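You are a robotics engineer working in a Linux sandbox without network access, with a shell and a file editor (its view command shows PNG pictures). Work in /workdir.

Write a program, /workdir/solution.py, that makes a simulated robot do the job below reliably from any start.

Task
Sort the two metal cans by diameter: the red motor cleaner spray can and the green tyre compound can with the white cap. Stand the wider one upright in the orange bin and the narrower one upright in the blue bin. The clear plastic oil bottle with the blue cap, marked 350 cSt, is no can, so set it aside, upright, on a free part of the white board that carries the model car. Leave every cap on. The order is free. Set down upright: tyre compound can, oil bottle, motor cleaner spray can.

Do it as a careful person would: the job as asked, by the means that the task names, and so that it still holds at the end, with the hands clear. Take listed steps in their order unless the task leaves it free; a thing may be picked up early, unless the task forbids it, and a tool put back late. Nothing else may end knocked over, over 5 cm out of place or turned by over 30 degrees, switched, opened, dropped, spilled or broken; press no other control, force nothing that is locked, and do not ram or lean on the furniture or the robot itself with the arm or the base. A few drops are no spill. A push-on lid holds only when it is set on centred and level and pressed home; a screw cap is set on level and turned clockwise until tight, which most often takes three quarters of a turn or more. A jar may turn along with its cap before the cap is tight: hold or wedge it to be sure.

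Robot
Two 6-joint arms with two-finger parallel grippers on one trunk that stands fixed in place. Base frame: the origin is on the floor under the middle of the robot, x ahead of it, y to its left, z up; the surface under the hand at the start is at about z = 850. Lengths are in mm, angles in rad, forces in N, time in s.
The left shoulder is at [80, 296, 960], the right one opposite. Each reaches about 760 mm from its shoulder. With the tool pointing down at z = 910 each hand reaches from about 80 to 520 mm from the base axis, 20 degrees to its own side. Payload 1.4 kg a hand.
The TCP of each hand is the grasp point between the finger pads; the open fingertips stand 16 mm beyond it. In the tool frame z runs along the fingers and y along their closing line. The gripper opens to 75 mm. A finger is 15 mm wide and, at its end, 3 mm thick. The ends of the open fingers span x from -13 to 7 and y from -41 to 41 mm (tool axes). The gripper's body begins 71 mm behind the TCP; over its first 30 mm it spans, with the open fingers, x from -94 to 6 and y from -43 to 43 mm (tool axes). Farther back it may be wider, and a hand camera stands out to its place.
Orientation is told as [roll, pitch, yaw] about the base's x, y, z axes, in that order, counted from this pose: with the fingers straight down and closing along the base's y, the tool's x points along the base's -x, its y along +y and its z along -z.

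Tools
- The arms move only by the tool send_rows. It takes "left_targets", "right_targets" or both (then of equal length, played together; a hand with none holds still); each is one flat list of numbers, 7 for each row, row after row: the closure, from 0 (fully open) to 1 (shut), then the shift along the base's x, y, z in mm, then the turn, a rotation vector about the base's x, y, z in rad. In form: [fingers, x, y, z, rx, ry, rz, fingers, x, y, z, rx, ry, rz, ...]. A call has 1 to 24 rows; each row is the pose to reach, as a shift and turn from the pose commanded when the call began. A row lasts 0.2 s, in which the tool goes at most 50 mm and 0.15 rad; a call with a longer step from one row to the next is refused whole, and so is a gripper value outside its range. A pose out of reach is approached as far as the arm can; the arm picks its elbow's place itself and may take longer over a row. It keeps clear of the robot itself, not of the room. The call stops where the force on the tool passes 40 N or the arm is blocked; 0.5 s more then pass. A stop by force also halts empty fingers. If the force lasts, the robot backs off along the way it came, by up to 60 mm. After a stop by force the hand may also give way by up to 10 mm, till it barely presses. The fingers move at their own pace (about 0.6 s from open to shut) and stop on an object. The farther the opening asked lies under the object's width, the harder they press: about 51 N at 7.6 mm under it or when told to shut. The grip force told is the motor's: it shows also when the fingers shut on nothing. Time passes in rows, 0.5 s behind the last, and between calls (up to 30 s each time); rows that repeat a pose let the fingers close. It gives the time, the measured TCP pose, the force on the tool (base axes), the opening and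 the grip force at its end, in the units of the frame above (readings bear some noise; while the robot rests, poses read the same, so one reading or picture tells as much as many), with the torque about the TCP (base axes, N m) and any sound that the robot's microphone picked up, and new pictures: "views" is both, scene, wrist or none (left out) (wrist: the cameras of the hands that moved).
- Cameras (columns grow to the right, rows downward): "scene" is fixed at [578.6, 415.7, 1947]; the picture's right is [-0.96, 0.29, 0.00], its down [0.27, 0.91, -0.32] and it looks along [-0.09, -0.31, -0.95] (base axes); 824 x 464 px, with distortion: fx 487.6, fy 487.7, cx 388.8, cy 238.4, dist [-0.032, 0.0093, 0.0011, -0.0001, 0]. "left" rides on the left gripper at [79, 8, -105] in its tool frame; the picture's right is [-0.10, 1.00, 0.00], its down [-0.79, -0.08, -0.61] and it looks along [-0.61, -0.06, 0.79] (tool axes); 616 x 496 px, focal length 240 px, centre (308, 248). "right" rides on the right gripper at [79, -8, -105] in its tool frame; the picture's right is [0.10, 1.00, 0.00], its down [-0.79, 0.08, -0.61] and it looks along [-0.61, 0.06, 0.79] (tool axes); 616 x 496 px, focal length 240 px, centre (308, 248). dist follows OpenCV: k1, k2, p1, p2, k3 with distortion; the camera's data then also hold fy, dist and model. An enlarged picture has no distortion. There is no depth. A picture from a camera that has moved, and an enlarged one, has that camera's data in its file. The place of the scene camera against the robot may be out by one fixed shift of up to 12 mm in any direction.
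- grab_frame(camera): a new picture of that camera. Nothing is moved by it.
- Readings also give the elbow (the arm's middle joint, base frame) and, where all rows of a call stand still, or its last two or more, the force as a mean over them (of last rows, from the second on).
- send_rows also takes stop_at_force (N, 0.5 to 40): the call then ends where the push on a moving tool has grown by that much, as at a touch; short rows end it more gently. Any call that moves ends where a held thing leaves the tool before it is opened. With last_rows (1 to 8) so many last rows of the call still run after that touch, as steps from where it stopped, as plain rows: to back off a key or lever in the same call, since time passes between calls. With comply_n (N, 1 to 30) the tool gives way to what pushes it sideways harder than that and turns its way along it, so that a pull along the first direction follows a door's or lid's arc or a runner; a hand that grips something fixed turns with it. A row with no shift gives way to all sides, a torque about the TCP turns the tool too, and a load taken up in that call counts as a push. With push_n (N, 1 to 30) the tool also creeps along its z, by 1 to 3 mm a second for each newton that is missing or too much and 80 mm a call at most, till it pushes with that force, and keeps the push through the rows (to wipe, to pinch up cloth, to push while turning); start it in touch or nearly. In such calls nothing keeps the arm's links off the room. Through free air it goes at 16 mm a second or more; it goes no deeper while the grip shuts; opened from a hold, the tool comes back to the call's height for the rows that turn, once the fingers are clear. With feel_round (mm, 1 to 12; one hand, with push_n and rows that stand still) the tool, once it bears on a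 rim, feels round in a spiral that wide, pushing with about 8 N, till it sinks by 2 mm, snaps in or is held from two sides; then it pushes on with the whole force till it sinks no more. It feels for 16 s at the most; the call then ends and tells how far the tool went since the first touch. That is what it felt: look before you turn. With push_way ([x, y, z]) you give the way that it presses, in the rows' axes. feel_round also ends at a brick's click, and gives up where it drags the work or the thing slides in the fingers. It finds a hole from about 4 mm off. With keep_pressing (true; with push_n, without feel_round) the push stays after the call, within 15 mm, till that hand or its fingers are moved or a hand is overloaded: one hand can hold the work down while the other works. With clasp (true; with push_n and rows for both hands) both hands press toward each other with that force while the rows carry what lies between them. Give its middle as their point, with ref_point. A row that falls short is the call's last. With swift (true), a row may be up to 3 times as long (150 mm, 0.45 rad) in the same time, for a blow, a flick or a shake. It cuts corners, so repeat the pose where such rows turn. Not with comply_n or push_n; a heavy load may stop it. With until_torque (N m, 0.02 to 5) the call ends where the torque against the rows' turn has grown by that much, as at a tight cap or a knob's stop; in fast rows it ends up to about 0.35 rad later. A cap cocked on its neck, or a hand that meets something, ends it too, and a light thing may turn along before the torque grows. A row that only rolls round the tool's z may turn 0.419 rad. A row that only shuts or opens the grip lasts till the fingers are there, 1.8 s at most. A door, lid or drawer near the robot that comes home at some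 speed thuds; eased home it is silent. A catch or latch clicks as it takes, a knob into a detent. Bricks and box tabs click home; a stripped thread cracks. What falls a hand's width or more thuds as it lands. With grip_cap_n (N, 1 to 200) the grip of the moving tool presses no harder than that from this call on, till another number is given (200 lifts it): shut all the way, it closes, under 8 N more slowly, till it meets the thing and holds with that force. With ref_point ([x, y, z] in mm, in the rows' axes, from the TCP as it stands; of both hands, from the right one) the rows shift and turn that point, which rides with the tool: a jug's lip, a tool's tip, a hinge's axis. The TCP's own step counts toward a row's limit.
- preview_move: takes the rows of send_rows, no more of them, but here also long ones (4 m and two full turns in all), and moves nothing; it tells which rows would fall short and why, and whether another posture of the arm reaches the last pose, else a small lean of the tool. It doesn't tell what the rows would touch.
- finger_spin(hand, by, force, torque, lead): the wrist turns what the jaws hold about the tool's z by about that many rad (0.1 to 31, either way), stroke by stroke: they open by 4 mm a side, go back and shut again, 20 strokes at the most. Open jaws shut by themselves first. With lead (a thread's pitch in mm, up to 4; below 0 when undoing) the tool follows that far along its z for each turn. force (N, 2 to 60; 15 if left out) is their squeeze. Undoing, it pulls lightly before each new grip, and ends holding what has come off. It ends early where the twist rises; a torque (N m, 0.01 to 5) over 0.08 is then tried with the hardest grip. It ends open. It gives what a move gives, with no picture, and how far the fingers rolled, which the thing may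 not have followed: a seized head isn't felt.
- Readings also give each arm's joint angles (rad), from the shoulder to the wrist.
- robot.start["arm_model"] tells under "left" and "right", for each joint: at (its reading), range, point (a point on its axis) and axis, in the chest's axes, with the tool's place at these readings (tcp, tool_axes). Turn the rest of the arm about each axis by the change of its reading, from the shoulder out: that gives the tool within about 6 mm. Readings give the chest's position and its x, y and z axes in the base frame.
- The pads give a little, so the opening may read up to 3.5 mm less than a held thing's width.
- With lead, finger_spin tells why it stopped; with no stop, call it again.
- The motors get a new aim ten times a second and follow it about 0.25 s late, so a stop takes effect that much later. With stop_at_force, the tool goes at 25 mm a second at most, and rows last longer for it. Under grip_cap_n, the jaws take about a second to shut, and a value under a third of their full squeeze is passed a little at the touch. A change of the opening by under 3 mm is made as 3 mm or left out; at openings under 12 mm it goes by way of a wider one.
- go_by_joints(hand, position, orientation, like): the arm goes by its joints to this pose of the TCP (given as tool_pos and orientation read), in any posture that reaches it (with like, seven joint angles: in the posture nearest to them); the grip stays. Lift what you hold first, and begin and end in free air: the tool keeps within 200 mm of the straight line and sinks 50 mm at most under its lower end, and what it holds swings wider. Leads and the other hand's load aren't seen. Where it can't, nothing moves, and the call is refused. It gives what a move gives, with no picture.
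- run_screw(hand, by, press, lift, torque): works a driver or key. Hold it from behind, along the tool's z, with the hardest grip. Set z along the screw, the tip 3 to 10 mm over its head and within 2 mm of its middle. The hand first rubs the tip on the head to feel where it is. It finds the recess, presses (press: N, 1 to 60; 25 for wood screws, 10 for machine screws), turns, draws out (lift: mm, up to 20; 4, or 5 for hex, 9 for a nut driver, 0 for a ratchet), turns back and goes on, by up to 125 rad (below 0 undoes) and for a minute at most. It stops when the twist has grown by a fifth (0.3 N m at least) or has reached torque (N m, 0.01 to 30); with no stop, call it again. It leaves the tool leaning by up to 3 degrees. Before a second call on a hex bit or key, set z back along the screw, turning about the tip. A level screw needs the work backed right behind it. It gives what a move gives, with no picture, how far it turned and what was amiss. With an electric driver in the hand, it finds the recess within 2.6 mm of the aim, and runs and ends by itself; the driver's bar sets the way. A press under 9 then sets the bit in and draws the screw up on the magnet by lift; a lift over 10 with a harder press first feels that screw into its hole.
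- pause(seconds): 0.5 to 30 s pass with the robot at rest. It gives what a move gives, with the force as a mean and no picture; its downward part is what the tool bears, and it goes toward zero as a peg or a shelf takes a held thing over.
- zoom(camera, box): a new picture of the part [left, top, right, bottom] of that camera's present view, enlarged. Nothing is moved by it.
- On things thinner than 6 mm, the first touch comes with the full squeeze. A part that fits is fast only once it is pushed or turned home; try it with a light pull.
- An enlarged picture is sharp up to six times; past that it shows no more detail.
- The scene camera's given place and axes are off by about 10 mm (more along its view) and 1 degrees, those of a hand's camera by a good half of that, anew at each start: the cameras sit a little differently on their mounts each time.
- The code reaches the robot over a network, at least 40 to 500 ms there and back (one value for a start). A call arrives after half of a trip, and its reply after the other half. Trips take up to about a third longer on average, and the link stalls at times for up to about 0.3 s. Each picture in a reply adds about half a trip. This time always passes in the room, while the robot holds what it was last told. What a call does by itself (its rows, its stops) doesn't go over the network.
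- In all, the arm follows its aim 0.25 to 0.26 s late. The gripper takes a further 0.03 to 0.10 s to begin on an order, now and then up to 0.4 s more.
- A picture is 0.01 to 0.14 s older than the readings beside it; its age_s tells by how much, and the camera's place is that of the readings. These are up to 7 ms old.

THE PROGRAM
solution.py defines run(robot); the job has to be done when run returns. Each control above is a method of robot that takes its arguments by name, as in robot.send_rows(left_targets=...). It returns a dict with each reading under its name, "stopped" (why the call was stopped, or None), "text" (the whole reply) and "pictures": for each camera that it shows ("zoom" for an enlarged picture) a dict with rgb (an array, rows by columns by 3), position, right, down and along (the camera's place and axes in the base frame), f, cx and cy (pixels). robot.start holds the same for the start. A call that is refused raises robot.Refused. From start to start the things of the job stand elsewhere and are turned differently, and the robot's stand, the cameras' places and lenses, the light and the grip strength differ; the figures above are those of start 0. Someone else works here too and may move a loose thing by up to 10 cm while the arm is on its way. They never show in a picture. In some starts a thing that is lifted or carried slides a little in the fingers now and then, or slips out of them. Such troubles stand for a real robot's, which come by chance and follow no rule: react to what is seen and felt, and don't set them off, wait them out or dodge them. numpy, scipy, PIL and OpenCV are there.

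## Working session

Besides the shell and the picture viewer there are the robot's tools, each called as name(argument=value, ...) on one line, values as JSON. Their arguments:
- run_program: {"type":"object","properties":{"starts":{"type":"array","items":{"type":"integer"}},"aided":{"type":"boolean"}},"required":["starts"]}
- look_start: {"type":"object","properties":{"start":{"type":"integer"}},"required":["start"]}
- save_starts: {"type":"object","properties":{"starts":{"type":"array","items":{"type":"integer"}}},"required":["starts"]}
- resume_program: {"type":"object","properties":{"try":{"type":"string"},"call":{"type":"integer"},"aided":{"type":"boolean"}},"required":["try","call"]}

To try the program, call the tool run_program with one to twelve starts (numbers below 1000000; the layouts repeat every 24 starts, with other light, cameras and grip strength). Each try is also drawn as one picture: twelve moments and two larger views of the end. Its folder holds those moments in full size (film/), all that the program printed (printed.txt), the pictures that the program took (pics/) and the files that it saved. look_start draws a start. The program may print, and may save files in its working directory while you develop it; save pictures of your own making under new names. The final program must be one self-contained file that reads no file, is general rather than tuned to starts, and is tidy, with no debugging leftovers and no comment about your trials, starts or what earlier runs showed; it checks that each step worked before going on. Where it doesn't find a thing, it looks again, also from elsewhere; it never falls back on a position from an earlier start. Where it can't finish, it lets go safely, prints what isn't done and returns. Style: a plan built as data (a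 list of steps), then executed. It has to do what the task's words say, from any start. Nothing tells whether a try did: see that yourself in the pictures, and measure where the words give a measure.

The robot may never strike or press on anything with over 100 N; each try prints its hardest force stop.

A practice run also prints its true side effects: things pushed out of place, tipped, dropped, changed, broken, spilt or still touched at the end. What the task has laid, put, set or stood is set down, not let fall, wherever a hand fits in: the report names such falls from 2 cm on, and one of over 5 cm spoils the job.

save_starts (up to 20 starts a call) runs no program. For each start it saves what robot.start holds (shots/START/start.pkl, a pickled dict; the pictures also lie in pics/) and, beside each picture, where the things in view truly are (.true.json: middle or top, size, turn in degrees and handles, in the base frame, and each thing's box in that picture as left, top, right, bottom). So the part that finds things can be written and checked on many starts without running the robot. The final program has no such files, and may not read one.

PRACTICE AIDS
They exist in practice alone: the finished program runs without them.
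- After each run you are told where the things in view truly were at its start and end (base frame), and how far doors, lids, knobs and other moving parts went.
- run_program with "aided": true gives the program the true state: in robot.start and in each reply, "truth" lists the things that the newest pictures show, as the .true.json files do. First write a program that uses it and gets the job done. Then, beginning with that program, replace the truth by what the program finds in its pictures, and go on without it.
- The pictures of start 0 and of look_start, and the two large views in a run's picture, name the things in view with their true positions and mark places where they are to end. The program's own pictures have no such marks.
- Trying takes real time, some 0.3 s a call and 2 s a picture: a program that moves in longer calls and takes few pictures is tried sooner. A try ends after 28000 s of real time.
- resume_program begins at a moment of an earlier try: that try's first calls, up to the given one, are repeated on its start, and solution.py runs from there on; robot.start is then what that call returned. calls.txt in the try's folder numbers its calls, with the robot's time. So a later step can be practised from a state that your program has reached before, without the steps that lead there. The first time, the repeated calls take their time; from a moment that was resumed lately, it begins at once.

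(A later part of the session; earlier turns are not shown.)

run_program(starts=[240,241,242,244,245,246,247,248,249,252,253,254])

```text
start 240: the program ran to its end; ended at 227 s after 168 calls; force stops 0; side effects: none; picture: runs/027_start240/film.png
truly, at the start (base frame, mm): tyre compound can middle [527.0, -30.0, 897.0], turned -90.0 degrees; parts bin middle [376.0, -71.0, 875.0], turned 170.0 degrees; damper oil bottle middle [482.0, 118.0, 905.0], turned -22.0 degrees; set-up board middle [808.0, 150.0, 860.0], turned -90.0 degrees; motor cleaner can middle [436.0, 276.0, 939.0], turned 75.0 degrees; parts bin middle [412.0, 442.0, 875.0], turned 19.0 degrees; measuring cup middle [380.0, 170.0, 879.0], turned -90.0 degrees; spray button middle [436.0, 276.0, 1037.0], slid to -0.0 (shut 0.0, open 3.0); oil bottle cap middle [482.0, 118.0, 955.0], turned -22.0 degrees; dusting brush middle [638.0, -344.0, 858.0], turned -20.0 degrees; spur gear middle [660.0, -204.0, 859.0], turned -90.0 degrees; parts tray middle [660.0, -180.0, 863.0], turned -90.0 degrees; tools drawer middle [481.0, -450.0, 652.0], slid to 0.0 (shut 0.0, open 380.0); dauber cap middle [526.0, -30.0, 907.0], turned -90.0 degrees; spur gear middle [660.0, -154.0, 859.0], turned -90.0 degrees; rear axle middle [649.0, 142.0, 904.0], turned to 0.0 degrees (shut 0.0, open 360.0)
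truly, at the end (base frame, mm): tyre compound can middle [378.0, -74.0, 899.0], turned -88.0 degrees; parts bin middle [378.0, -74.0, 875.0], turned 170.0 degrees; damper oil bottle middle [657.0, 251.0, 922.0], turned -30.0 degrees; set-up board middle [808.0, 150.0, 860.0], turned -90.0 degrees; motor cleaner can middle [419.0, 444.0, 943.0], turned 97.0 degrees; parts bin middle [415.0, 443.0, 875.0], turned 19.0 degrees; spray button middle [419.0, 444.0, 1041.0], slid to -0.0 (shut 0.0, open 3.0)
truly, parts that move: spray button slides from 0 (shut) to 3 (open) mm: -0 at the start, -0 to -0 on the way, -0 at the end; tools drawer slides from 0 (shut) to 380 (open) mm: 0 at the start, 0 to 0 on the way, 0 at the end; rear axle turns from 0 (shut) to 360 (open) degrees: 0 at the start, 0 to 0 on the way, 0 at the end; wheel hub turns from 0 (shut) to 360 (open) degrees: 0 at the start, 0 to 0 on the way, 0 at the end; pinion gear turns from 0 (shut) to 360 (open) degrees: -0 at the start, -0 to -0 on the way, -0 at the end
Done: the tyre compound can (52 mm across) stands in its place, the blue bin.
Done: the motor cleaner spray can (66 mm across) stands in its place, the orange bin.
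Done: the oil bottle (38 mm across) stands in its place, the white board.

start 241: the program ran to its end; ended at 229 s after 173 calls; force stops 0; side effects: none; picture: runs/027_start241/film.png
truly, at the start (base frame, mm): tyre compound can middle [527.0, -30.0, 897.0], turned -90.0 degrees; parts bin middle [376.0, -67.0, 875.0], turned 18.0 degrees; damper oil bottle middle [516.0, 64.0, 905.0], turned -11.0 degrees; set-up board middle [808.0, 150.0, 860.0], turned -90.0 degrees; motor cleaner can middle [499.0, 293.0, 939.0], turned 123.0 degrees; parts bin middle [441.0, 436.0, 875.0], turned 74.0 degrees; measuring cup middle [380.0, 170.0, 879.0], turned -90.0 degrees; spray button middle [499.0, 293.0, 1037.0], slid to -0.0 (shut 0.0, open 3.0); dusting brush middle [638.0, -344.0, 858.0], turned -20.0 degrees; spur gear middle [660.0, -204.0, 859.0], turned -90.0 degrees; parts tray middle [660.0, -180.0, 863.0], turned -90.0 degrees; tools drawer middle [481.0, -450.0, 652.0], slid to 0.0 (shut 0.0, open 380.0); dauber cap middle [526.0, -30.0, 907.0], turned -90.0 degrees; spur gear middle [660.0, -154.0, 859.0], turned -90.0 degrees; oil bottle cap middle [516.0, 64.0, 955.0], turned -11.0 degrees; rear axle middle [649.0, 142.0, 904.0], turned to 0.0 degrees (shut 0.0, open 360.0)
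truly, at the end (base frame, mm): tyre compound can middle [385.0, -63.0, 899.0], turned -89.0 degrees; parts bin middle [380.0, -64.0, 875.0], turned 18.0 degrees; damper oil bottle middle [656.0, 254.0, 922.0], turned -4.0 degrees; set-up board middle [808.0, 150.0, 860.0], turned -90.0 degrees; motor cleaner can middle [449.0, 441.0, 943.0], turned 141.0 degrees; parts bin middle [449.0, 440.0, 875.0], turned 74.0 degrees; spray button middle [449.0, 441.0, 1041.0], slid to -0.0 (shut 0.0, open 3.0)
truly, parts that move: spray button slides from 0 (shut) to 3 (open) mm: -0 at the start, -0 to -0 on the way, -0 at the end; tools drawer slides from 0 (shut) to 380 (open) mm: 0 at the start, 0 to 0 on the way, 0 at the end; rear axle turns from 0 (shut) to 360 (open) degrees: 0 at the start, 0 to 0 on the way, 0 at the end; wheel hub turns from 0 (shut) to 360 (open) degrees: 0 at the start, 0 to 0 on the way, 0 at the end; pinion gear turns from 0 (shut) to 360 (open) degrees: -0 at the start, -0 to -0 on the way, -0 at the end; lap timer reset key slides from 0 (shut) to 1 (open) mm: -0 at the start, -0 to -0 on the way, -0 at the end
Done: the tyre compound can (52 mm across) stands in its place, the blue bin.
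Done: the motor cleaner spray can (67 mm across) stands in its place, the orange bin.
Done: the oil bottle (37 mm across) stands in its place, the white board.

start 242: the program ran to its end; ended at 219 s after 195 calls; force stops 0; side effects: none; picture: runs/027_start242/film.png
truly, at the start (base frame, mm): tyre compound can middle [527.0, -80.0, 897.0], turned -90.0 degrees; parts bin middle [345.0, -77.0, 875.0], turned 155.0 degrees; damper oil bottle middle [527.0, 60.0, 905.0], turned 129.0 degrees; set-up board middle [808.0, 100.0, 860.0], turned -90.0 degrees; motor cleaner can middle [516.0, 145.0, 939.0], turned 8.0 degrees; parts bin middle [350.0, 278.0, 875.0], turned 164.0 degrees; measuring cup middle [380.0, 120.0, 879.0], turned -90.0 degrees; spray button middle [516.0, 145.0, 1037.0], slid to -0.0 (shut 0.0, open 3.0); cleaning swab middle [715.0, 352.0, 855.0], turned -22.0 degrees; oil bottle cap middle [527.0, 60.0, 955.0], turned 129.0 degrees; dauber cap middle [526.0, -80.0, 907.0], turned -90.0 degrees; rear axle middle [649.0, 92.0, 904.0], turned to 0.0 degrees (shut 0.0, open 360.0); battery pack middle [650.0, 520.0, 862.0], turned -83.0 degrees; spur gear middle [660.0, -254.0, 859.0], turned -90.0 degrees; parts tray middle [660.0, -230.0, 863.0], turned -90.0 degrees; spur gear middle [660.0, -204.0, 859.0], turned -90.0 degrees
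truly, at the end (base frame, mm): tyre compound can middle [347.0, -77.0, 899.0], turned -129.0 degrees; parts bin middle [346.0, -77.0, 875.0], turned 155.0 degrees; damper oil bottle middle [644.0, 203.0, 922.0], turned 131.0 degrees; set-up board middle [808.0, 100.0, 860.0], turned -90.0 degrees; motor cleaner can middle [343.0, 280.0, 943.0], turned 39.0 degrees; parts bin middle [355.0, 283.0, 875.0], turned 163.0 degrees; spray button middle [343.0, 280.0, 1041.0], slid to -0.0 (shut 0.0, open 3.0)
truly, parts that move: spray button slides from 0 (shut) to 3 (open) mm: -0 at the start, -0 to -0 on the way, -0 at the end; rear axle turns from 0 (shut) to 360 (open) degrees: 0 at the start, 0 to 0 on the way, 0 at the end; wheel hub turns from 0 (shut) to 360 (open) degrees: 0 at the start, 0 to 0 on the way, 0 at the end; pinion gear turns from 0 (shut) to 360 (open) degrees: -0 at the start, -0 to -0 on the way, -0 at the end; lap timer reset key slides from 0 (shut) to 1 (open) mm: -0 at the start, -0 to -0 on the way, -0 at the end; lap timer start key slides from 0 (shut) to 1 (open) mm: -0 at the start, -0 to -0 on the way, -0 at the end
Done: the tyre compound can (54 mm across) stands in its place, the blue bin.
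Done: the motor cleaner spray can (66 mm across) stands in its place, the orange bin.
Done: the oil bottle (37 mm across) stands in its place, the white board.

start 244: the program ran to its end; ended at 241 s after 184 calls; force stops 0; side effects: none; picture: runs/027_start244/film.png
truly, at the start (base frame, mm): tyre compound can middle [527.0, 20.0, 897.0], turned -90.0 degrees; parts bin middle [378.0, -91.0, 875.0], turned -142.0 degrees; damper oil bottle middle [376.0, 143.0, 905.0], turned -95.0 degrees; set-up board middle [808.0, 200.0, 860.0], turned -90.0 degrees; motor cleaner can middle [484.0, 251.0, 939.0], turned -6.0 degrees; parts bin middle [447.0, 466.0, 875.0], turned -80.0 degrees; measuring cup middle [380.0, 220.0, 879.0], turned -90.0 degrees; oil bottle cap middle [376.0, 143.0, 955.0], turned -95.0 degrees; spray button middle [484.0, 251.0, 1037.0], slid to -0.0 (shut 0.0, open 3.0); dusting brush middle [638.0, -294.0, 858.0], turned -20.0 degrees; tools drawer middle [481.0, -400.0, 652.0], slid to 0.0 (shut 0.0, open 380.0); spur gear middle [660.0, -154.0, 859.0], turned -90.0 degrees; parts tray middle [660.0, -130.0, 863.0], turned -90.0 degrees; spur gear middle [660.0, -104.0, 859.0], turned -90.0 degrees; dauber cap middle [526.0, 20.0, 907.0], turned -90.0 degrees; rear axle middle [649.0, 192.0, 904.0], turned to 0.0 degrees (shut 0.0, open 360.0)
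truly, at the end (base frame, mm): tyre compound can middle [386.0, -88.0, 899.0], turned -56.0 degrees; parts bin middle [381.0, -89.0, 875.0], turned -142.0 degrees; damper oil bottle middle [653.0, 92.0, 922.0], turned -107.0 degrees; set-up board middle [808.0, 200.0, 860.0], turned -90.0 degrees; motor cleaner can middle [457.0, 470.0, 943.0], turned 27.0 degrees; parts bin middle [449.0, 467.0, 875.0], turned -80.0 degrees; spray button middle [457.0, 470.0, 1041.0], slid to -0.0 (shut 0.0, open 3.0)
truly, parts that move: spray button slides from 0 (shut) to 3 (open) mm: -0 at the start, -0 to -0 on the way, -0 at the end; tools drawer slides from 0 (shut) to 380 (open) mm: 0 at the start, 0 to 0 on the way, 0 at the end; rear axle turns from 0 (shut) to 360 (open) degrees: 0 at the start, 0 to 0 on the way, 0 at the end; wheel hub turns from 0 (shut) to 360 (open) degrees: 0 at the start, 0 to 0 on the way, 0 at the end; pinion gear turns from 0 (shut) to 360 (open) degrees: -0 at the start, -0 to -0 on the way, -0 at the end
Done: the tyre compound can (53 mm across) stands in its place, the blue bin.
Done: the motor cleaner spray can (67 mm across) stands in its place, the orange bin.
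Done: the oil bottle (37 mm across) stands in its place, the white board.

start 245: the program ran to its end; ended at 202 s after 172 calls; force stops 0; side effects: none; picture: runs/027_start245/film.png
truly, at the start (base frame, mm): tyre compound can middle [527.0, -80.0, 897.0], turned -90.0 degrees; parts bin middle [331.0, -144.0, 875.0], turned 178.0 degrees; damper oil bottle middle [374.0, 35.0, 905.0], turned -119.0 degrees; set-up board middle [808.0, 100.0, 860.0], turned -90.0 degrees; motor cleaner can middle [517.0, 278.0, 939.0], turned -54.0 degrees; parts bin middle [374.0, 279.0, 875.0], turned 38.0 degrees; spray button middle [517.0, 278.0, 1037.0], slid to -0.0 (shut 0.0, open 3.0); dauber cap middle [526.0, -80.0, 907.0], turned -90.0 degrees; spur gear middle [660.0, -254.0, 859.0], turned -90.0 degrees; dusting brush middle [638.0, -394.0, 858.0], turned -20.0 degrees; parts tray middle [660.0, -230.0, 863.0], turned -90.0 degrees; spur gear middle [660.0, -204.0, 859.0], turned -90.0 degrees; measuring cup middle [380.0, 120.0, 879.0], turned -90.0 degrees; battery pack middle [650.0, 520.0, 862.0], turned -83.0 degrees; oil bottle cap middle [374.0, 35.0, 955.0], turned -119.0 degrees; battery pack middle [718.0, 475.0, 862.0], turned -86.0 degrees
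truly, at the end (base frame, mm): tyre compound can middle [337.0, -141.0, 899.0], turned -104.0 degrees; parts bin middle [333.0, -143.0, 875.0], turned 178.0 degrees; damper oil bottle middle [650.0, 203.0, 922.0], turned -63.0 degrees; set-up board middle [808.0, 100.0, 860.0], turned -90.0 degrees; motor cleaner can middle [381.0, 279.0, 943.0], turned -53.0 degrees; parts bin middle [379.0, 278.0, 875.0], turned 38.0 degrees; spray button middle [381.0, 279.0, 1041.0], slid to -0.0 (shut 0.0, open 3.0)
truly, parts that move: spray button slides from 0 (shut) to 3 (open) mm: -0 at the start, -0 to -0 on the way, -0 at the end; wheel hub turns from 0 (shut) to 360 (open) degrees: 0 at the start, 0 to 0 on the way, 0 at the end; pinion gear turns from 0 (shut) to 360 (open) degrees: -0 at the start, -0 to -0 on the way, -0 at the end; rear axle turns from 0 (shut) to 360 (open) degrees: 0 at the start, 0 to 0 on the way, 0 at the end
Done: the tyre compound can (54 mm across) stands in its place, the blue bin.
Done: the motor cleaner spray can (66 mm across) stands in its place, the orange bin.
Done: the oil bottle (39 mm across) stands in its place, the white board.

start 246: the program ran to its end; ended at 210 s after 170 calls; force stops 0; side effects: none; picture: runs/027_start246/film.png
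truly, at the start (base frame, mm): tyre compound can middle [527.0, -280.0, 897.0], turned -90.0 degrees; parts bin middle [439.0, -390.0, 875.0], turned 83.0 degrees; damper oil bottle middle [455.0, -100.0, 905.0], turned -41.0 degrees; set-up board middle [808.0, -100.0, 860.0], turned -90.0 degrees; motor cleaner can middle [487.0, 151.0, 939.0], turned 8.0 degrees; parts bin middle [350.0, 173.0, 875.0], turned 174.0 degrees; dauber cap middle [526.0, -280.0, 907.0], turned -90.0 degrees; spray button middle [487.0, 151.0, 1037.0], slid to -0.0 (shut 0.0, open 3.0); measuring cup middle [380.0, -80.0, 879.0], turned -90.0 degrees; battery pack middle [650.0, 320.0, 862.0], turned -83.0 degrees; oil bottle cap middle [455.0, -100.0, 955.0], turned -41.0 degrees; lap timer reset key middle [658.0, 477.0, 866.0], slid to -0.0 (shut 0.0, open 1.0); battery pack middle [718.0, 275.0, 862.0], turned -86.0 degrees; lap timer start key middle [658.0, 503.0, 866.0], slid to -0.0 (shut 0.0, open 1.0); pocket lap timer middle [670.0, 490.0, 859.0], turned -90.0 degrees; cleaning swab middle [715.0, 152.0, 855.0], turned -22.0 degrees
truly, at the end (base frame, mm): tyre compound can middle [440.0, -393.0, 899.0], turned -171.0 degrees; parts bin middle [439.0, -390.0, 875.0], turned 83.0 degrees; damper oil bottle middle [648.0, -209.0, 922.0], turned -29.0 degrees; set-up board middle [808.0, -100.0, 860.0], turned -90.0 degrees; motor cleaner can middle [357.0, 170.0, 943.0], turned 10.0 degrees; parts bin middle [355.0, 171.0, 875.0], turned 173.0 degrees; dauber cap middle [440.0, -393.0, 909.0], turned -171.0 degrees; spray button middle [357.0, 170.0, 1041.0], slid to -0.0 (shut 0.0, open 3.0)
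truly, parts that move: spray button slides from 0 (shut) to 3 (open) mm: -0 at the start, -0 to -0 on the way, -0 at the end; lap timer reset key slides from 0 (shut) to 1 (open) mm: -0 at the start, -0 to -0 on the way, -0 at the end; lap timer start key slides from 0 (shut) to 1 (open) mm: -0 at the start, -0 to -0 on the way, -0 at the end; wheel hub turns from 0 (shut) to 360 (open) degrees: 0 at the start, 0 to 0 on the way, 0 at the end; rear axle turns from 0 (shut) to 360 (open) degrees: 0 at the start, 0 to 0 on the way, 0 at the end; pinion gear turns from 0 (shut) to 360 (open) degrees: -0 at the start, -0 to -0 on the way, -0 at the end
Done: the tyre compound can (54 mm across) stands in its place, the blue bin.
Done: the motor cleaner spray can (66 mm across) stands in its place, the orange bin.
Done: the oil bottle (38 mm across) stands in its place, the white board.

start 247: the program ran to its end; ended at 323 s after 269 calls; force stops 0; side effects: none; picture: runs/027_start247/film.png
truly, at the start (base frame, mm): tyre compound can middle [527.0, -30.0, 897.0], turned -90.0 degrees; parts bin middle [403.0, 45.0, 875.0], turned 6.0 degrees; damper oil bottle middle [533.0, 66.0, 905.0], turned -8.0 degrees; set-up board middle [808.0, 150.0, 860.0], turned -90.0 degrees; motor cleaner can middle [519.0, 275.0, 941.0], turned -1.0 degrees; parts bin middle [481.0, 386.0, 877.0], turned -102.0 degrees; measuring cup middle [380.0, 170.0, 879.0], turned -90.0 degrees; dusting brush middle [638.0, -344.0, 858.0], turned -20.0 degrees; spray button middle [515.0, 275.0, 1038.0], slid to -0.0 (shut 0.0, open 3.0); spur gear middle [660.0, -204.0, 859.0], turned -90.0 degrees; tools drawer middle [481.0, -450.0, 652.0], slid to 0.0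 (shut 0.0, open 380.0); parts tray middle [660.0, -180.0, 863.0], turned -90.0 degrees; dauber cap middle [526.0, -30.0, 907.0], turned -90.0 degrees; spur gear middle [660.0, -154.0, 859.0], turned -90.0 degrees; oil bottle cap middle [531.0, 66.0, 956.0], turned -8.0 degrees; rear axle middle [649.0, 142.0, 904.0], turned to 0.0 degrees (shut 0.0, open 360.0)
truly, at the end (base frame, mm): tyre compound can middle [407.0, 50.0, 899.0], turned -115.0 degrees; parts bin middle [406.0, 48.0, 875.0], turned 6.0 degrees; damper oil bottle middle [647.0, 251.0, 922.0], turned 36.0 degrees; set-up board middle [808.0, 150.0, 860.0], turned -90.0 degrees; motor cleaner can middle [485.0, 386.0, 945.0], turned 12.0 degrees; parts bin middle [481.0, 386.0, 877.0], turned -102.0 degrees; spray button middle [483.0, 386.0, 1043.0], slid to -0.0 (shut 0.0, open 3.0)
truly, parts that move: spray button slides from 0 (shut) to 3 (open) mm: -0 at the start, -0 to -0 on the way, -0 at the end; tools drawer slides from 0 (shut) to 380 (open) mm: 0 at the start, 0 to 0 on the way, 0 at the end; rear axle turns from 0 (shut) to 360 (open) degrees: 0 at the start, 0 to 0 on the way, 0 at the end; wheel hub turns from 0 (shut) to 360 (open) degrees: 0 at the start, 0 to 0 on the way, 0 at the end; pinion gear turns from 0 (shut) to 360 (open) degrees: -0 at the start, -0 to -0 on the way, -0 at the end
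Setback: the motor cleaner spray can slipped out of the hand.
Setback: the motor cleaner spray can slipped out of the hand.
Done: the tyre compound can (53 mm across) stands in its place, the blue bin.
Done: the motor cleaner spray can (66 mm across) stands in its place, the orange bin.
Done: the oil bottle (38 mm across) stands in its place, the white board.

start 248: the program ran to its end; ended at 287 s after 175 calls; force stops 0; side effects: none; picture: runs/027_start248/film.png
truly, at the start (base frame, mm): tyre compound can middle [527.0, -280.0, 897.0], turned -90.0 degrees; parts bin middle [356.0, -215.0, 875.0], turned 94.0 degrees; damper oil bottle middle [507.0, -150.0, 905.0], turned 90.0 degrees; set-up board middle [808.0, -100.0, 860.0], turned -90.0 degrees; motor cleaner can middle [500.0, 15.0, 939.0], turned 165.0 degrees; parts bin middle [418.0, 167.0, 875.0], turned 76.0 degrees; battery pack middle [650.0, 320.0, 862.0], turned -83.0 degrees; lap timer reset key middle [658.0, 477.0, 866.0], slid to -0.0 (shut 0.0, open 1.0); battery pack middle [718.0, 275.0, 862.0], turned -86.0 degrees; tools drawer middle [481.0, -700.0, 652.0], slid to 0.0 (shut 0.0, open 380.0); lap timer start key middle [658.0, 503.0, 866.0], slid to -0.0 (shut 0.0, open 1.0); pocket lap timer middle [670.0, 490.0, 859.0], turned -90.0 degrees; spray button middle [500.0, 15.0, 1037.0], slid to -0.0 (shut 0.0, open 3.0); dusting brush middle [638.0, -594.0, 858.0], turned -20.0 degrees; cleaning swab middle [715.0, 152.0, 855.0], turned -22.0 degrees; dauber cap middle [526.0, -280.0, 907.0], turned -90.0 degrees
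truly, at the end (base frame, mm): tyre compound can middle [358.0, -214.0, 899.0], turned -18.0 degrees; parts bin middle [356.0, -215.0, 875.0], turned 94.0 degrees; damper oil bottle middle [648.0, -192.0, 922.0], turned 68.0 degrees; set-up board middle [808.0, -100.0, 860.0], turned -90.0 degrees; motor cleaner can middle [421.0, 167.0, 943.0], turned -179.0 degrees; parts bin middle [421.0, 166.0, 875.0], turned 76.0 degrees; dauber cap middle [358.0, -214.0, 909.0], turned -18.0 degrees
truly, parts that move: lap timer reset key slides from 0 (shut) to 1 (open) mm: -0 at the start, -0 to -0 on the way, -0 at the end; tools drawer slides from 0 (shut) to 380 (open) mm: 0 at the start, 0 to 0 on the way, 0 at the end; lap timer start key slides from 0 (shut) to 1 (open) mm: -0 at the start, -0 to -0 on the way, -0 at the end; spray button slides from 0 (shut) to 3 (open) mm: -0 at the start, -0 to -0 on the way, -0 at the end; wheel hub turns from 0 (shut) to 360 (open) degrees: 0 at the start, 0 to 0 on the way, 0 at the end; rear axle turns from 0 (shut) to 360 (open) degrees: 0 at the start, 0 to 0 on the way, 0 at the end; pinion gear turns from 0 (shut) to 360 (open) degrees: -0 at the start, -0 to -0 on the way, -0 at the end
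Done: the tyre compound can (54 mm across) stands in its place, the blue bin.
Done: the motor cleaner spray can (67 mm across) stands in its place, the orange bin.
Done: the oil bottle (39 mm across) stands in its place, the white board.

start 249: the program ran to its end; ended at 275 s after 216 calls; force stops 0; side effects: none; picture: runs/027_start249/film.png
truly, at the start (base frame, mm): tyre compound can middle [527.0, -280.0, 897.0], turned -90.0 degrees; parts bin middle [370.0, -381.0, 875.0], turned -129.0 degrees; damper oil bottle middle [456.0, -164.0, 905.0], turned -28.0 degrees; set-up board middle [808.0, -100.0, 860.0], turned -90.0 degrees; motor cleaner can middle [512.0, -16.0, 939.0], turned -44.0 degrees; parts bin middle [356.0, 131.0, 875.0], turned -111.0 degrees; battery pack middle [650.0, 320.0, 862.0], turned -83.0 degrees; lap timer reset key middle [658.0, 477.0, 866.0], slid to -0.0 (shut 0.0, open 1.0); battery pack middle [718.0, 275.0, 862.0], turned -86.0 degrees; lap timer start key middle [658.0, 503.0, 866.0], slid to -0.0 (shut 0.0, open 1.0); pocket lap timer middle [670.0, 490.0, 859.0], turned -90.0 degrees; tools drawer middle [481.0, -700.0, 652.0], slid to 0.0 (shut 0.0, open 380.0); cleaning swab middle [715.0, 152.0, 855.0], turned -22.0 degrees; spray button middle [512.0, -16.0, 1037.0], slid to -0.0 (shut 0.0, open 3.0); measuring cup middle [380.0, -80.0, 879.0], turned -90.0 degrees; battery pack middle [785.0, 270.0, 862.0], turned -93.0 degrees
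truly, at the end (base frame, mm): tyre compound can middle [373.0, -381.0, 899.0], turned -43.0 degrees; parts bin middle [371.0, -381.0, 875.0], turned -129.0 degrees; damper oil bottle middle [646.0, -208.0, 922.0], turned -38.0 degrees; set-up board middle [808.0, -100.0, 860.0], turned -90.0 degrees; motor cleaner can middle [364.0, 128.0, 943.0], turned -47.0 degrees; parts bin middle [360.0, 129.0, 875.0], turned -111.0 degrees; dauber cap middle [373.0, -381.0, 909.0], turned -43.0 degrees; spray button middle [364.0, 128.0, 1041.0], slid to -0.0 (shut 0.0, open 3.0)
truly, parts that move: lap timer reset key slides from 0 (shut) to 1 (open) mm: -0 at the start, -0 to -0 on the way, -0 at the end; lap timer start key slides from 0 (shut) to 1 (open) mm: -0 at the start, -0 to -0 on the way, -0 at the end; tools drawer slides from 0 (shut) to 380 (open) mm: 0 at the start, 0 to 0 on the way, 0 at the end; spray button slides from 0 (shut) to 3 (open) mm: -0 at the start, -0 to -0 on the way, -0 at the end; wheel hub turns from 0 (shut) to 360 (open) degrees: 0 at the start, 0 to 0 on the way, 0 at the end; rear axle turns from 0 (shut) to 360 (open) degrees: 0 at the start, 0 to 0 on the way, 0 at the end; pinion gear turns from 0 (shut) to 360 (open) degrees: -0 at the start, -0 to -0 on the way, -0 at the end
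Setback: the motor cleaner spray can is not where it was.
Done: the tyre compound can (54 mm across) stands in its place, the blue bin.
Done: the motor cleaner spray can (66 mm across) stands in its place, the orange bin.
Done: the oil bottle (39 mm across) stands in its place, the white board.

start 252: the program ran to its end; ended at 205 s after 170 calls; force stops 0; side effects: none; picture: runs/027_start252/film.png
truly, at the start (base frame, mm): tyre compound can middle [527.0, 20.0, 897.0], turned -90.0 degrees; parts bin middle [390.0, -107.0, 875.0], turned -140.0 degrees; damper oil bottle middle [391.0, 156.0, 905.0], turned -113.0 degrees; set-up board middle [808.0, 200.0, 860.0], turned -90.0 degrees; motor cleaner can middle [519.0, 275.0, 941.0], turned 98.0 degrees; parts bin middle [400.0, 450.0, 875.0], turned 167.0 degrees; measuring cup middle [380.0, 220.0, 879.0], turned -90.0 degrees; oil bottle cap middle [391.0, 156.0, 955.0], turned -113.0 degrees; dusting brush middle [638.0, -294.0, 858.0], turned -20.0 degrees; tools drawer middle [481.0, -400.0, 652.0], slid to 0.0 (shut 0.0, open 380.0); spur gear middle [660.0, -154.0, 859.0], turned -90.0 degrees; parts tray middle [660.0, -130.0, 863.0], turned -90.0 degrees; spur gear middle [660.0, -104.0, 859.0], turned -90.0 degrees; dauber cap middle [526.0, 20.0, 907.0], turned -90.0 degrees; rear axle middle [649.0, 192.0, 904.0], turned to 0.0 degrees (shut 0.0, open 360.0); sponge middle [750.0, -400.0, 869.0]
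truly, at the end (base frame, mm): tyre compound can middle [399.0, -101.0, 899.0], turned -59.0 degrees; parts bin middle [394.0, -105.0, 875.0], turned -140.0 degrees; damper oil bottle middle [657.0, 304.0, 922.0], turned -35.0 degrees; set-up board middle [808.0, 200.0, 860.0], turned -90.0 degrees; motor cleaner can middle [409.0, 454.0, 943.0], turned 120.0 degrees; parts bin middle [404.0, 452.0, 875.0], turned 167.0 degrees
truly, parts that move: tools drawer slides from 0 (shut) to 380 (open) mm: 0 at the start, 0 to 0 on the way, 0 at the end; rear axle turns from 0 (shut) to 360 (open) degrees: 0 at the start, 0 to 0 on the way, 0 at the end; tyres drawer slides from 0 (shut) to 380 (open) mm: 0 at the start, 0 to 0 on the way, 0 at the end; spray button slides from 0 (shut) to 3 (open) mm: -0 at the start, -0 to -0 on the way, -0 at the end; wheel hub turns from 0 (shut) to 360 (open) degrees: 0 at the start, 0 to 0 on the way, 0 at the end; pinion gear turns from 0 (shut) to 360 (open) degrees: -0 at the start, -0 to -0 on the way, -0 at the end
Done: the tyre compound can (54 mm across) stands in its place, the blue bin.
Done: the motor cleaner spray can (67 mm across) stands in its place, the orange bin.
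Done: the oil bottle (38 mm across) stands in its place, the white board.

start 253: the program ran to its end; ended at 244 s after 185 calls; force stops 0; side effects: none; picture: runs/027_start253/film.png
truly, at the start (base frame, mm): tyre compound can middle [527.0, -80.0, 897.0], turned -90.0 degrees; parts bin middle [405.0, -169.0, 875.0], turned -163.0 degrees; damper oil bottle middle [458.0, 21.0, 905.0], turned 113.0 degrees; set-up board middle [808.0, 100.0, 860.0], turned -90.0 degrees; motor cleaner can middle [509.0, 158.0, 939.0], turned 13.0 degrees; parts bin middle [444.0, 315.0, 875.0], turned 109.0 degrees; measuring cup middle [380.0, 120.0, 879.0], turned -90.0 degrees; spray button middle [509.0, 158.0, 1037.0], slid to -0.0 (shut 0.0, open 3.0); dauber cap middle [526.0, -80.0, 907.0], turned -90.0 degrees; oil bottle cap middle [458.0, 21.0, 955.0], turned 113.0 degrees; tools drawer middle [481.0, -500.0, 652.0], slid to 0.0 (shut 0.0, open 380.0); dusting brush middle [638.0, -394.0, 858.0], turned -20.0 degrees; spur gear middle [660.0, -254.0, 859.0], turned -90.0 degrees; parts tray middle [660.0, -230.0, 863.0], turned -90.0 degrees; spur gear middle [660.0, -204.0, 859.0], turned -90.0 degrees; rear axle middle [649.0, 92.0, 904.0], turned to 0.0 degrees (shut 0.0, open 360.0)
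truly, at the end (base frame, mm): tyre compound can middle [414.0, -166.0, 899.0], turned -92.0 degrees; parts bin middle [409.0, -167.0, 875.0], turned -162.0 degrees; damper oil bottle middle [644.0, 198.0, 922.0], turned 135.0 degrees; set-up board middle [808.0, 100.0, 860.0], turned -90.0 degrees; motor cleaner can middle [456.0, 315.0, 943.0], turned 37.0 degrees; parts bin middle [452.0, 315.0, 875.0], turned 109.0 degrees; spray button middle [456.0, 315.0, 1041.0], slid to -0.0 (shut 0.0, open 3.0)
truly, parts that move: spray button slides from 0 (shut) to 3 (open) mm: -0 at the start, -0 to -0 on the way, -0 at the end; tools drawer slides from 0 (shut) to 380 (open) mm: 0 at the start, 0 to 0 on the way, 0 at the end; rear axle turns from 0 (shut) to 360 (open) degrees: 0 at the start, 0 to 0 on the way, 0 at the end; wheel hub turns from 0 (shut) to 360 (open) degrees: 0 at the start, 0 to 0 on the way, 0 at the end; pinion gear turns from 0 (shut) to 360 (open) degrees: -0 at the start, -0 to -0 on the way, -0 at the end
Done: the tyre compound can (54 mm across) stands in its place, the blue bin.
Done: the motor cleaner spray can (67 mm across) stands in its place, the orange bin.
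Done: the oil bottle (40 mm across) stands in its place, the white board.

start 254: the program ran to its end; ended at 269 s after 251 calls; force stops 0; side effects: none; picture: runs/027_start254/film.png
truly, at the start (base frame, mm): tyre compound can middle [527.0, 20.0, 897.0], turned -90.0 degrees; parts bin middle [415.0, -76.0, 875.0], turned -98.0 degrees; damper oil bottle middle [377.0, 144.0, 905.0], turned -164.0 degrees; set-up board middle [808.0, 200.0, 860.0], turned -90.0 degrees; motor cleaner can middle [497.0, 244.0, 939.0], turned 169.0 degrees; parts bin middle [418.0, 483.0, 875.0], turned 118.0 degrees; measuring cup middle [380.0, 220.0, 879.0], turned -90.0 degrees; oil bottle cap middle [377.0, 144.0, 955.0], turned -164.0 degrees; spray button middle [497.0, 244.0, 1037.0], slid to -0.0 (shut 0.0, open 3.0); dusting brush middle [638.0, -294.0, 858.0], turned -20.0 degrees; tools drawer middle [481.0, -400.0, 652.0], slid to 0.0 (shut 0.0, open 380.0); spur gear middle [660.0, -154.0, 859.0], turned -90.0 degrees; parts tray middle [660.0, -130.0, 863.0], turned -90.0 degrees; spur gear middle [660.0, -104.0, 859.0], turned -90.0 degrees; dauber cap middle [526.0, 20.0, 907.0], turned -90.0 degrees; rear axle middle [649.0, 192.0, 904.0], turned to 0.0 degrees (shut 0.0, open 360.0)
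truly, at the end (base frame, mm): tyre compound can middle [417.0, -81.0, 899.0], turned -146.0 degrees; parts bin middle [417.0, -78.0, 875.0], turned -98.0 degrees; damper oil bottle middle [657.0, 304.0, 922.0], turned -57.0 degrees; set-up board middle [808.0, 200.0, 860.0], turned -90.0 degrees; motor cleaner can middle [424.0, 484.0, 943.0], turned -157.0 degrees; parts bin middle [421.0, 484.0, 875.0], turned 118.0 degrees; spray button middle [424.0, 484.0, 1041.0], slid to -0.0 (shut 0.0, open 3.0)
truly, parts that move: spray button slides from 0 (shut) to 3 (open) mm: -0 at the start, -0 to -0 on the way, -0 at the end; tools drawer slides from 0 (shut) to 380 (open) mm: 0 at the start, 0 to 0 on the way, 0 at the end; rear axle turns from 0 (shut) to 360 (open) degrees: 0 at the start, 0 to 0 on the way, 0 at the end; wheel hub turns from 0 (shut) to 360 (open) degrees: 0 at the start, 0 to 0 on the way, 0 at the end; pinion gear turns from 0 (shut) to 360 (open) degrees: -0 at the start, -0 to -0 on the way, -0 at the end; lap timer reset key slides from 0 (shut) to 1 (open) mm: -0 at the start, -0 to -0 on the way, -0 at the end
Done: the tyre compound can (54 mm across) stands in its place, the blue bin.
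Done: the motor cleaner spray can (66 mm across) stands in its place, the orange bin.
Done: the oil bottle (39 mm across) stands in its place, the white board.
```

```bash
cd /workdir && ls runs/027_start247 runs/027_start247/film; ls runs/027_start247/pics | wc -l; for s in 247 249 254; do echo $s; ls runs/027_start$s/pics | grep -c png; done; sed -n 1,5p runs/027_start249/calls.txt | cut -c1-200
```

```text
runs/027_start247:
calls.txt
film
film.png
pics
printed.txt
solution.py

runs/027_start247/film:
00_0s.png
01_20s.png
02_37s.png
03_66s.png
04_78s.png
05_113s.png
06_135s.png
07_168s.png
08_189s.png
09_234s.png
10_274s.png
11_323s.png
364
247
182
249
143
254
167
1 1.4 s send_rows
2 3.6 s send_rows
3 5.0 s send_rows
4 8.1 s send_rows
5 11.1 s send_rows
```

View /workdir/runs/027_start247/film.png

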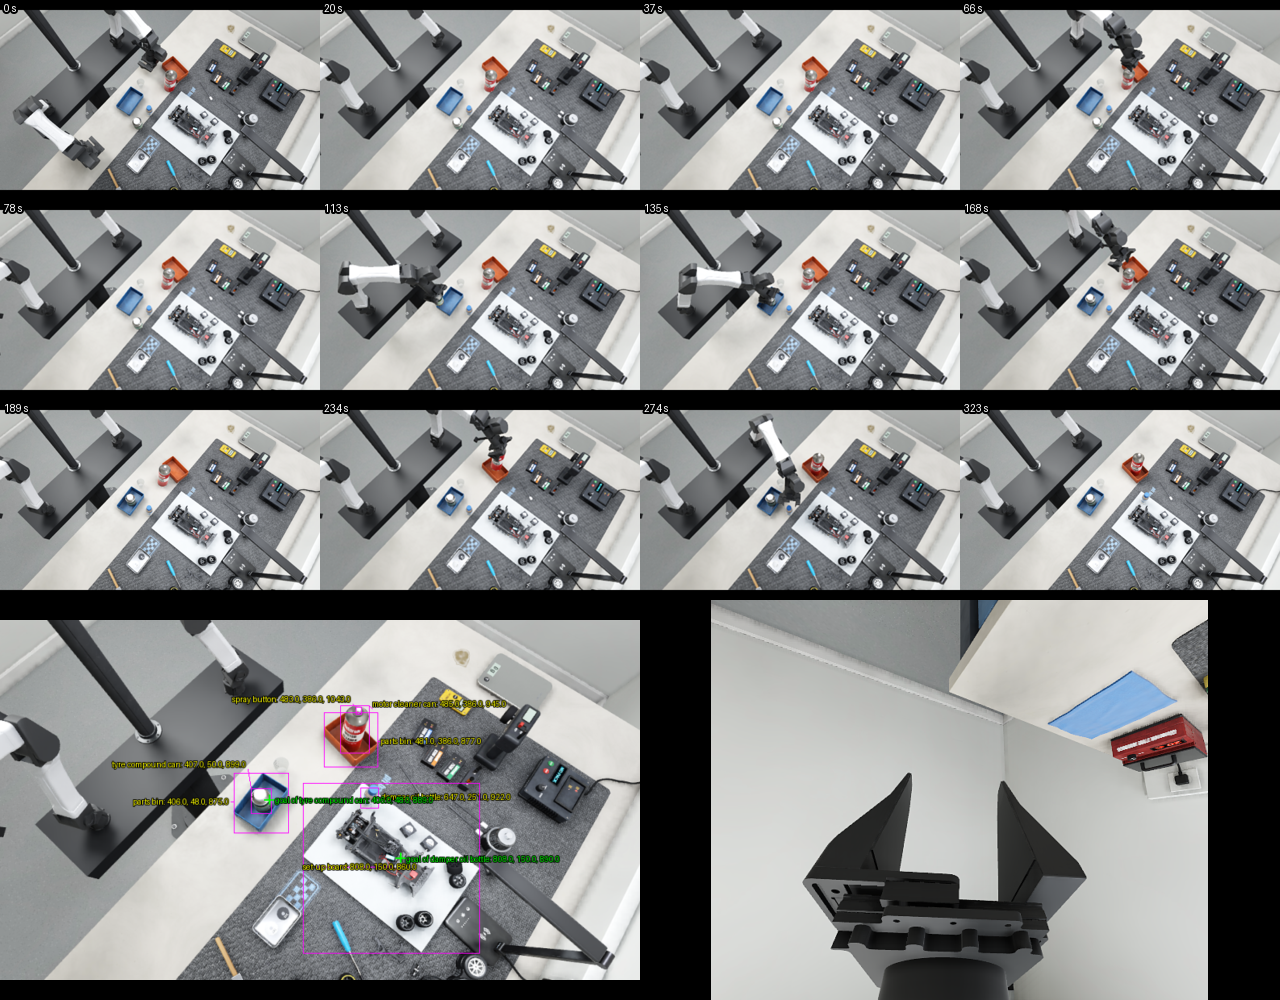

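```bash
cd /workdir && cat > ends.py <<'EOF'
import sys,glob,cv2,numpy as np,os
rows=[]
for d in sorted(glob.glob('runs/%s_start*'%sys.argv[1]),key=lambda d:int(d.split('start')[1])):
    fs=sorted(glob.glob(d+'/pics/*.png'),key=lambda f:int(os.path.basename(f).split('_')[0]))
    last=max(i for i,f in enumerate(fs) if 'scene' in os.path.basename(f) and 'zoom' not in f)
    z=fs[last+2:last+5]
    ims=[cv2.resize(cv2.imread(f),(150,150),interpolation=cv2.INTER_AREA) for f in z]
    im=np.hstack(ims); cv2.putText(im,d.split('start')[1],(3,16),0,0.55,(0,0,255),2); rows.append(np.pad(im,((0,4),(0,8),(0,0))))
while len(rows)%3: rows.append(0*rows[0])
cv2.imwrite('/tmp/ends.png',np.vstack([np.hstack(rows[i:i+3]) for i in range(0,len(rows),3)]))
EOF
ls runs/027_start240/pics | grep png | tail -10; python3 ends.py 027
```

```text
179_left.png
186_scene.png
187_zoom.png
188_zoom.png
189_zoom.png
190_zoom.png
191_zoom.png
192_zoom.png
193_zoom.png
194_zoom.png
```

View /tmp/ends.png

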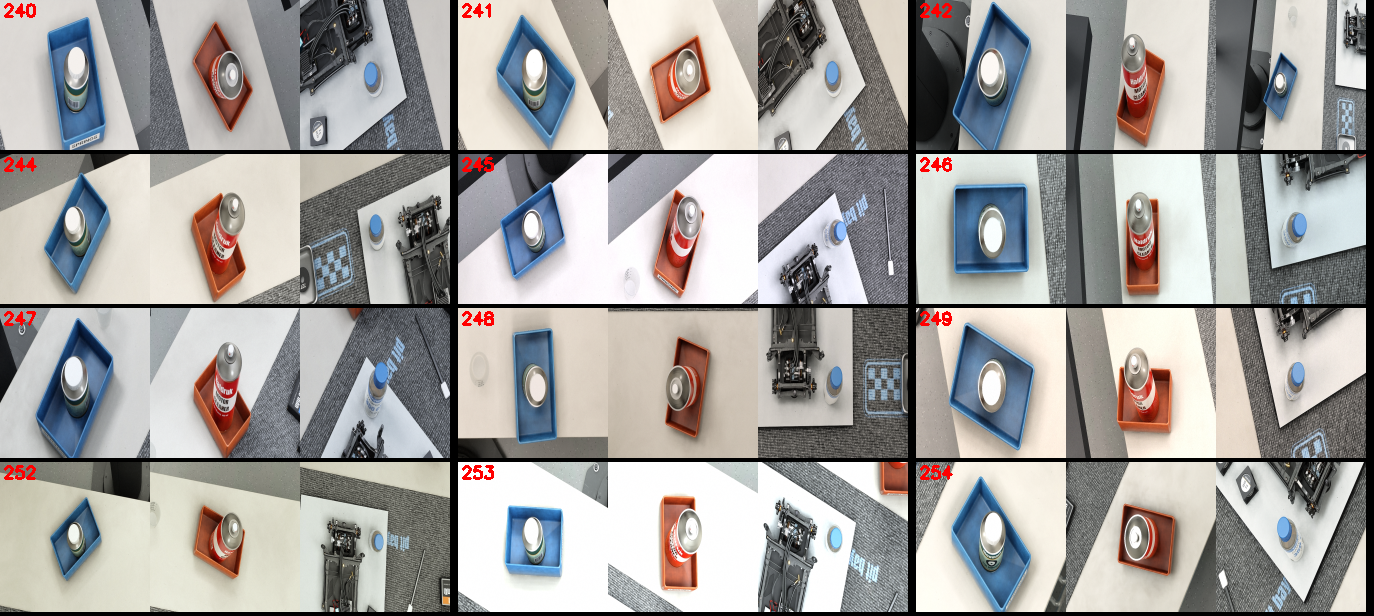

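```bash
cd /workdir && for s in 242 249 254; do echo "== $s"; python3 - <<EOF
import itertools
L=[l.split() for l in open('runs/027_start$s/calls.txt')]
out=[]
for k,g in itertools.groupby(L,key=lambda l:'Z' if l[3]=='zoom' else 'm'):
    g=list(g); out.append('%s%d@%s'%(k,len(g),g[0][0]))
print(' '.join(out))
EOF
done; ls runs/027_start249/pics | grep png | grep -v zoom | tr '\n' ' '; echo;  ls runs/027_start254/pics | grep png | grep -v zoom | tr '\n' ' '; ls runs/027_start242/pics | grep png | tail -30 | tr '\n' ' '
```

```text
== 242
m11@1 Z38@12 m37@50 Z8@87 m33@95 Z8@128 m38@136 Z22@174
== 249
m9@1 Z38@10 m39@48 Z8@87 m6@95 Z29@101 m39@130 Z8@169 m32@177 Z8@209
== 254
m9@1 Z38@10 m32@48 Z8@80 m22@88 Z2@110 m14@112 Z23@126 m39@149 Z25@188 m31@213 Z8@244
000_left.png 000_right.png 000_scene.png 009_left.png 010_right.png 011_scene.png 056_right.png 058_right.png 060_right.png 063_right.png 065_right.png 067_right.png 069_right.png 074_right.png 078_right.png 082_right.png 084_right.png 087_right.png 089_right.png 092_right.png 094_right.png 101_scene.png 112_right.png 117_scene.png 151_left.png 153_left.png 155_left.png 157_left.png 159_left.png 162_left.png 164_left.png 166_left.png 170_left.png 174_left.png 177_left.png 180_left.png 182_left.png 185_left.png 187_left.png 193_scene.png 203_right.png 205_right.png 208_right.png 210_right.png 212_right.png 214_right.png 218_right.png 222_right.png 226_right.png 228_right.png 231_right.png 236_scene.png 
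000_left.png 000_right.png 000_scene.png 009_left.png 010_right.png 011_scene.png 055_left.png 057_left.png 059_left.png 062_left.png 064_left.png 066_left.png 071_left.png 074_left.png 078_left.png 081_left.png 084_left.png 086_left.png 093_scene.png 104_left.png 106_left.png 108_left.png 110_left.png 113_left.png 115_left.png 117_left.png 119_left.png 123_left.png 126_left.png 127_scene.png 132_left.png 135_left.png 137_left.png 139_left.png 145_scene.png 171_left.png 173_left.png 176_left.png 178_left.png 180_left.png 182_left.png 184_left.png 186_left.png 189_left.png 193_left.png 197_left.png 199_left.png 201_left.png 204_left.png 206_left.png 213_scene.png 241_left.png 243_left.png 245_left.png 247_left.png 249_left.png 251_left.png 256_left.png 259_left.png 261_left.png 264_left.png 266_left.png 273_scene.png 174_left.png 179_left.png 182_left.png 184_left.png 187_left.png 189_left.png 191_left.png 198_scene.png 199_zoom.png 200_zoom.png 201_zoom.png 202_zoom.png 203_zoom.png 204_zoom.png 205_zoom.png 206_zoom.png 207_zoom.png 208_zoom.png 209_zoom.png 210_zoom.png 211_zoom.png 212_zoom.png 213_zoom.png 214_zoom.png 215_zoom.png 217_zoom.png 218_zoom.png 219_zoom.png 220_zoom.png 221_zoom.png 
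```

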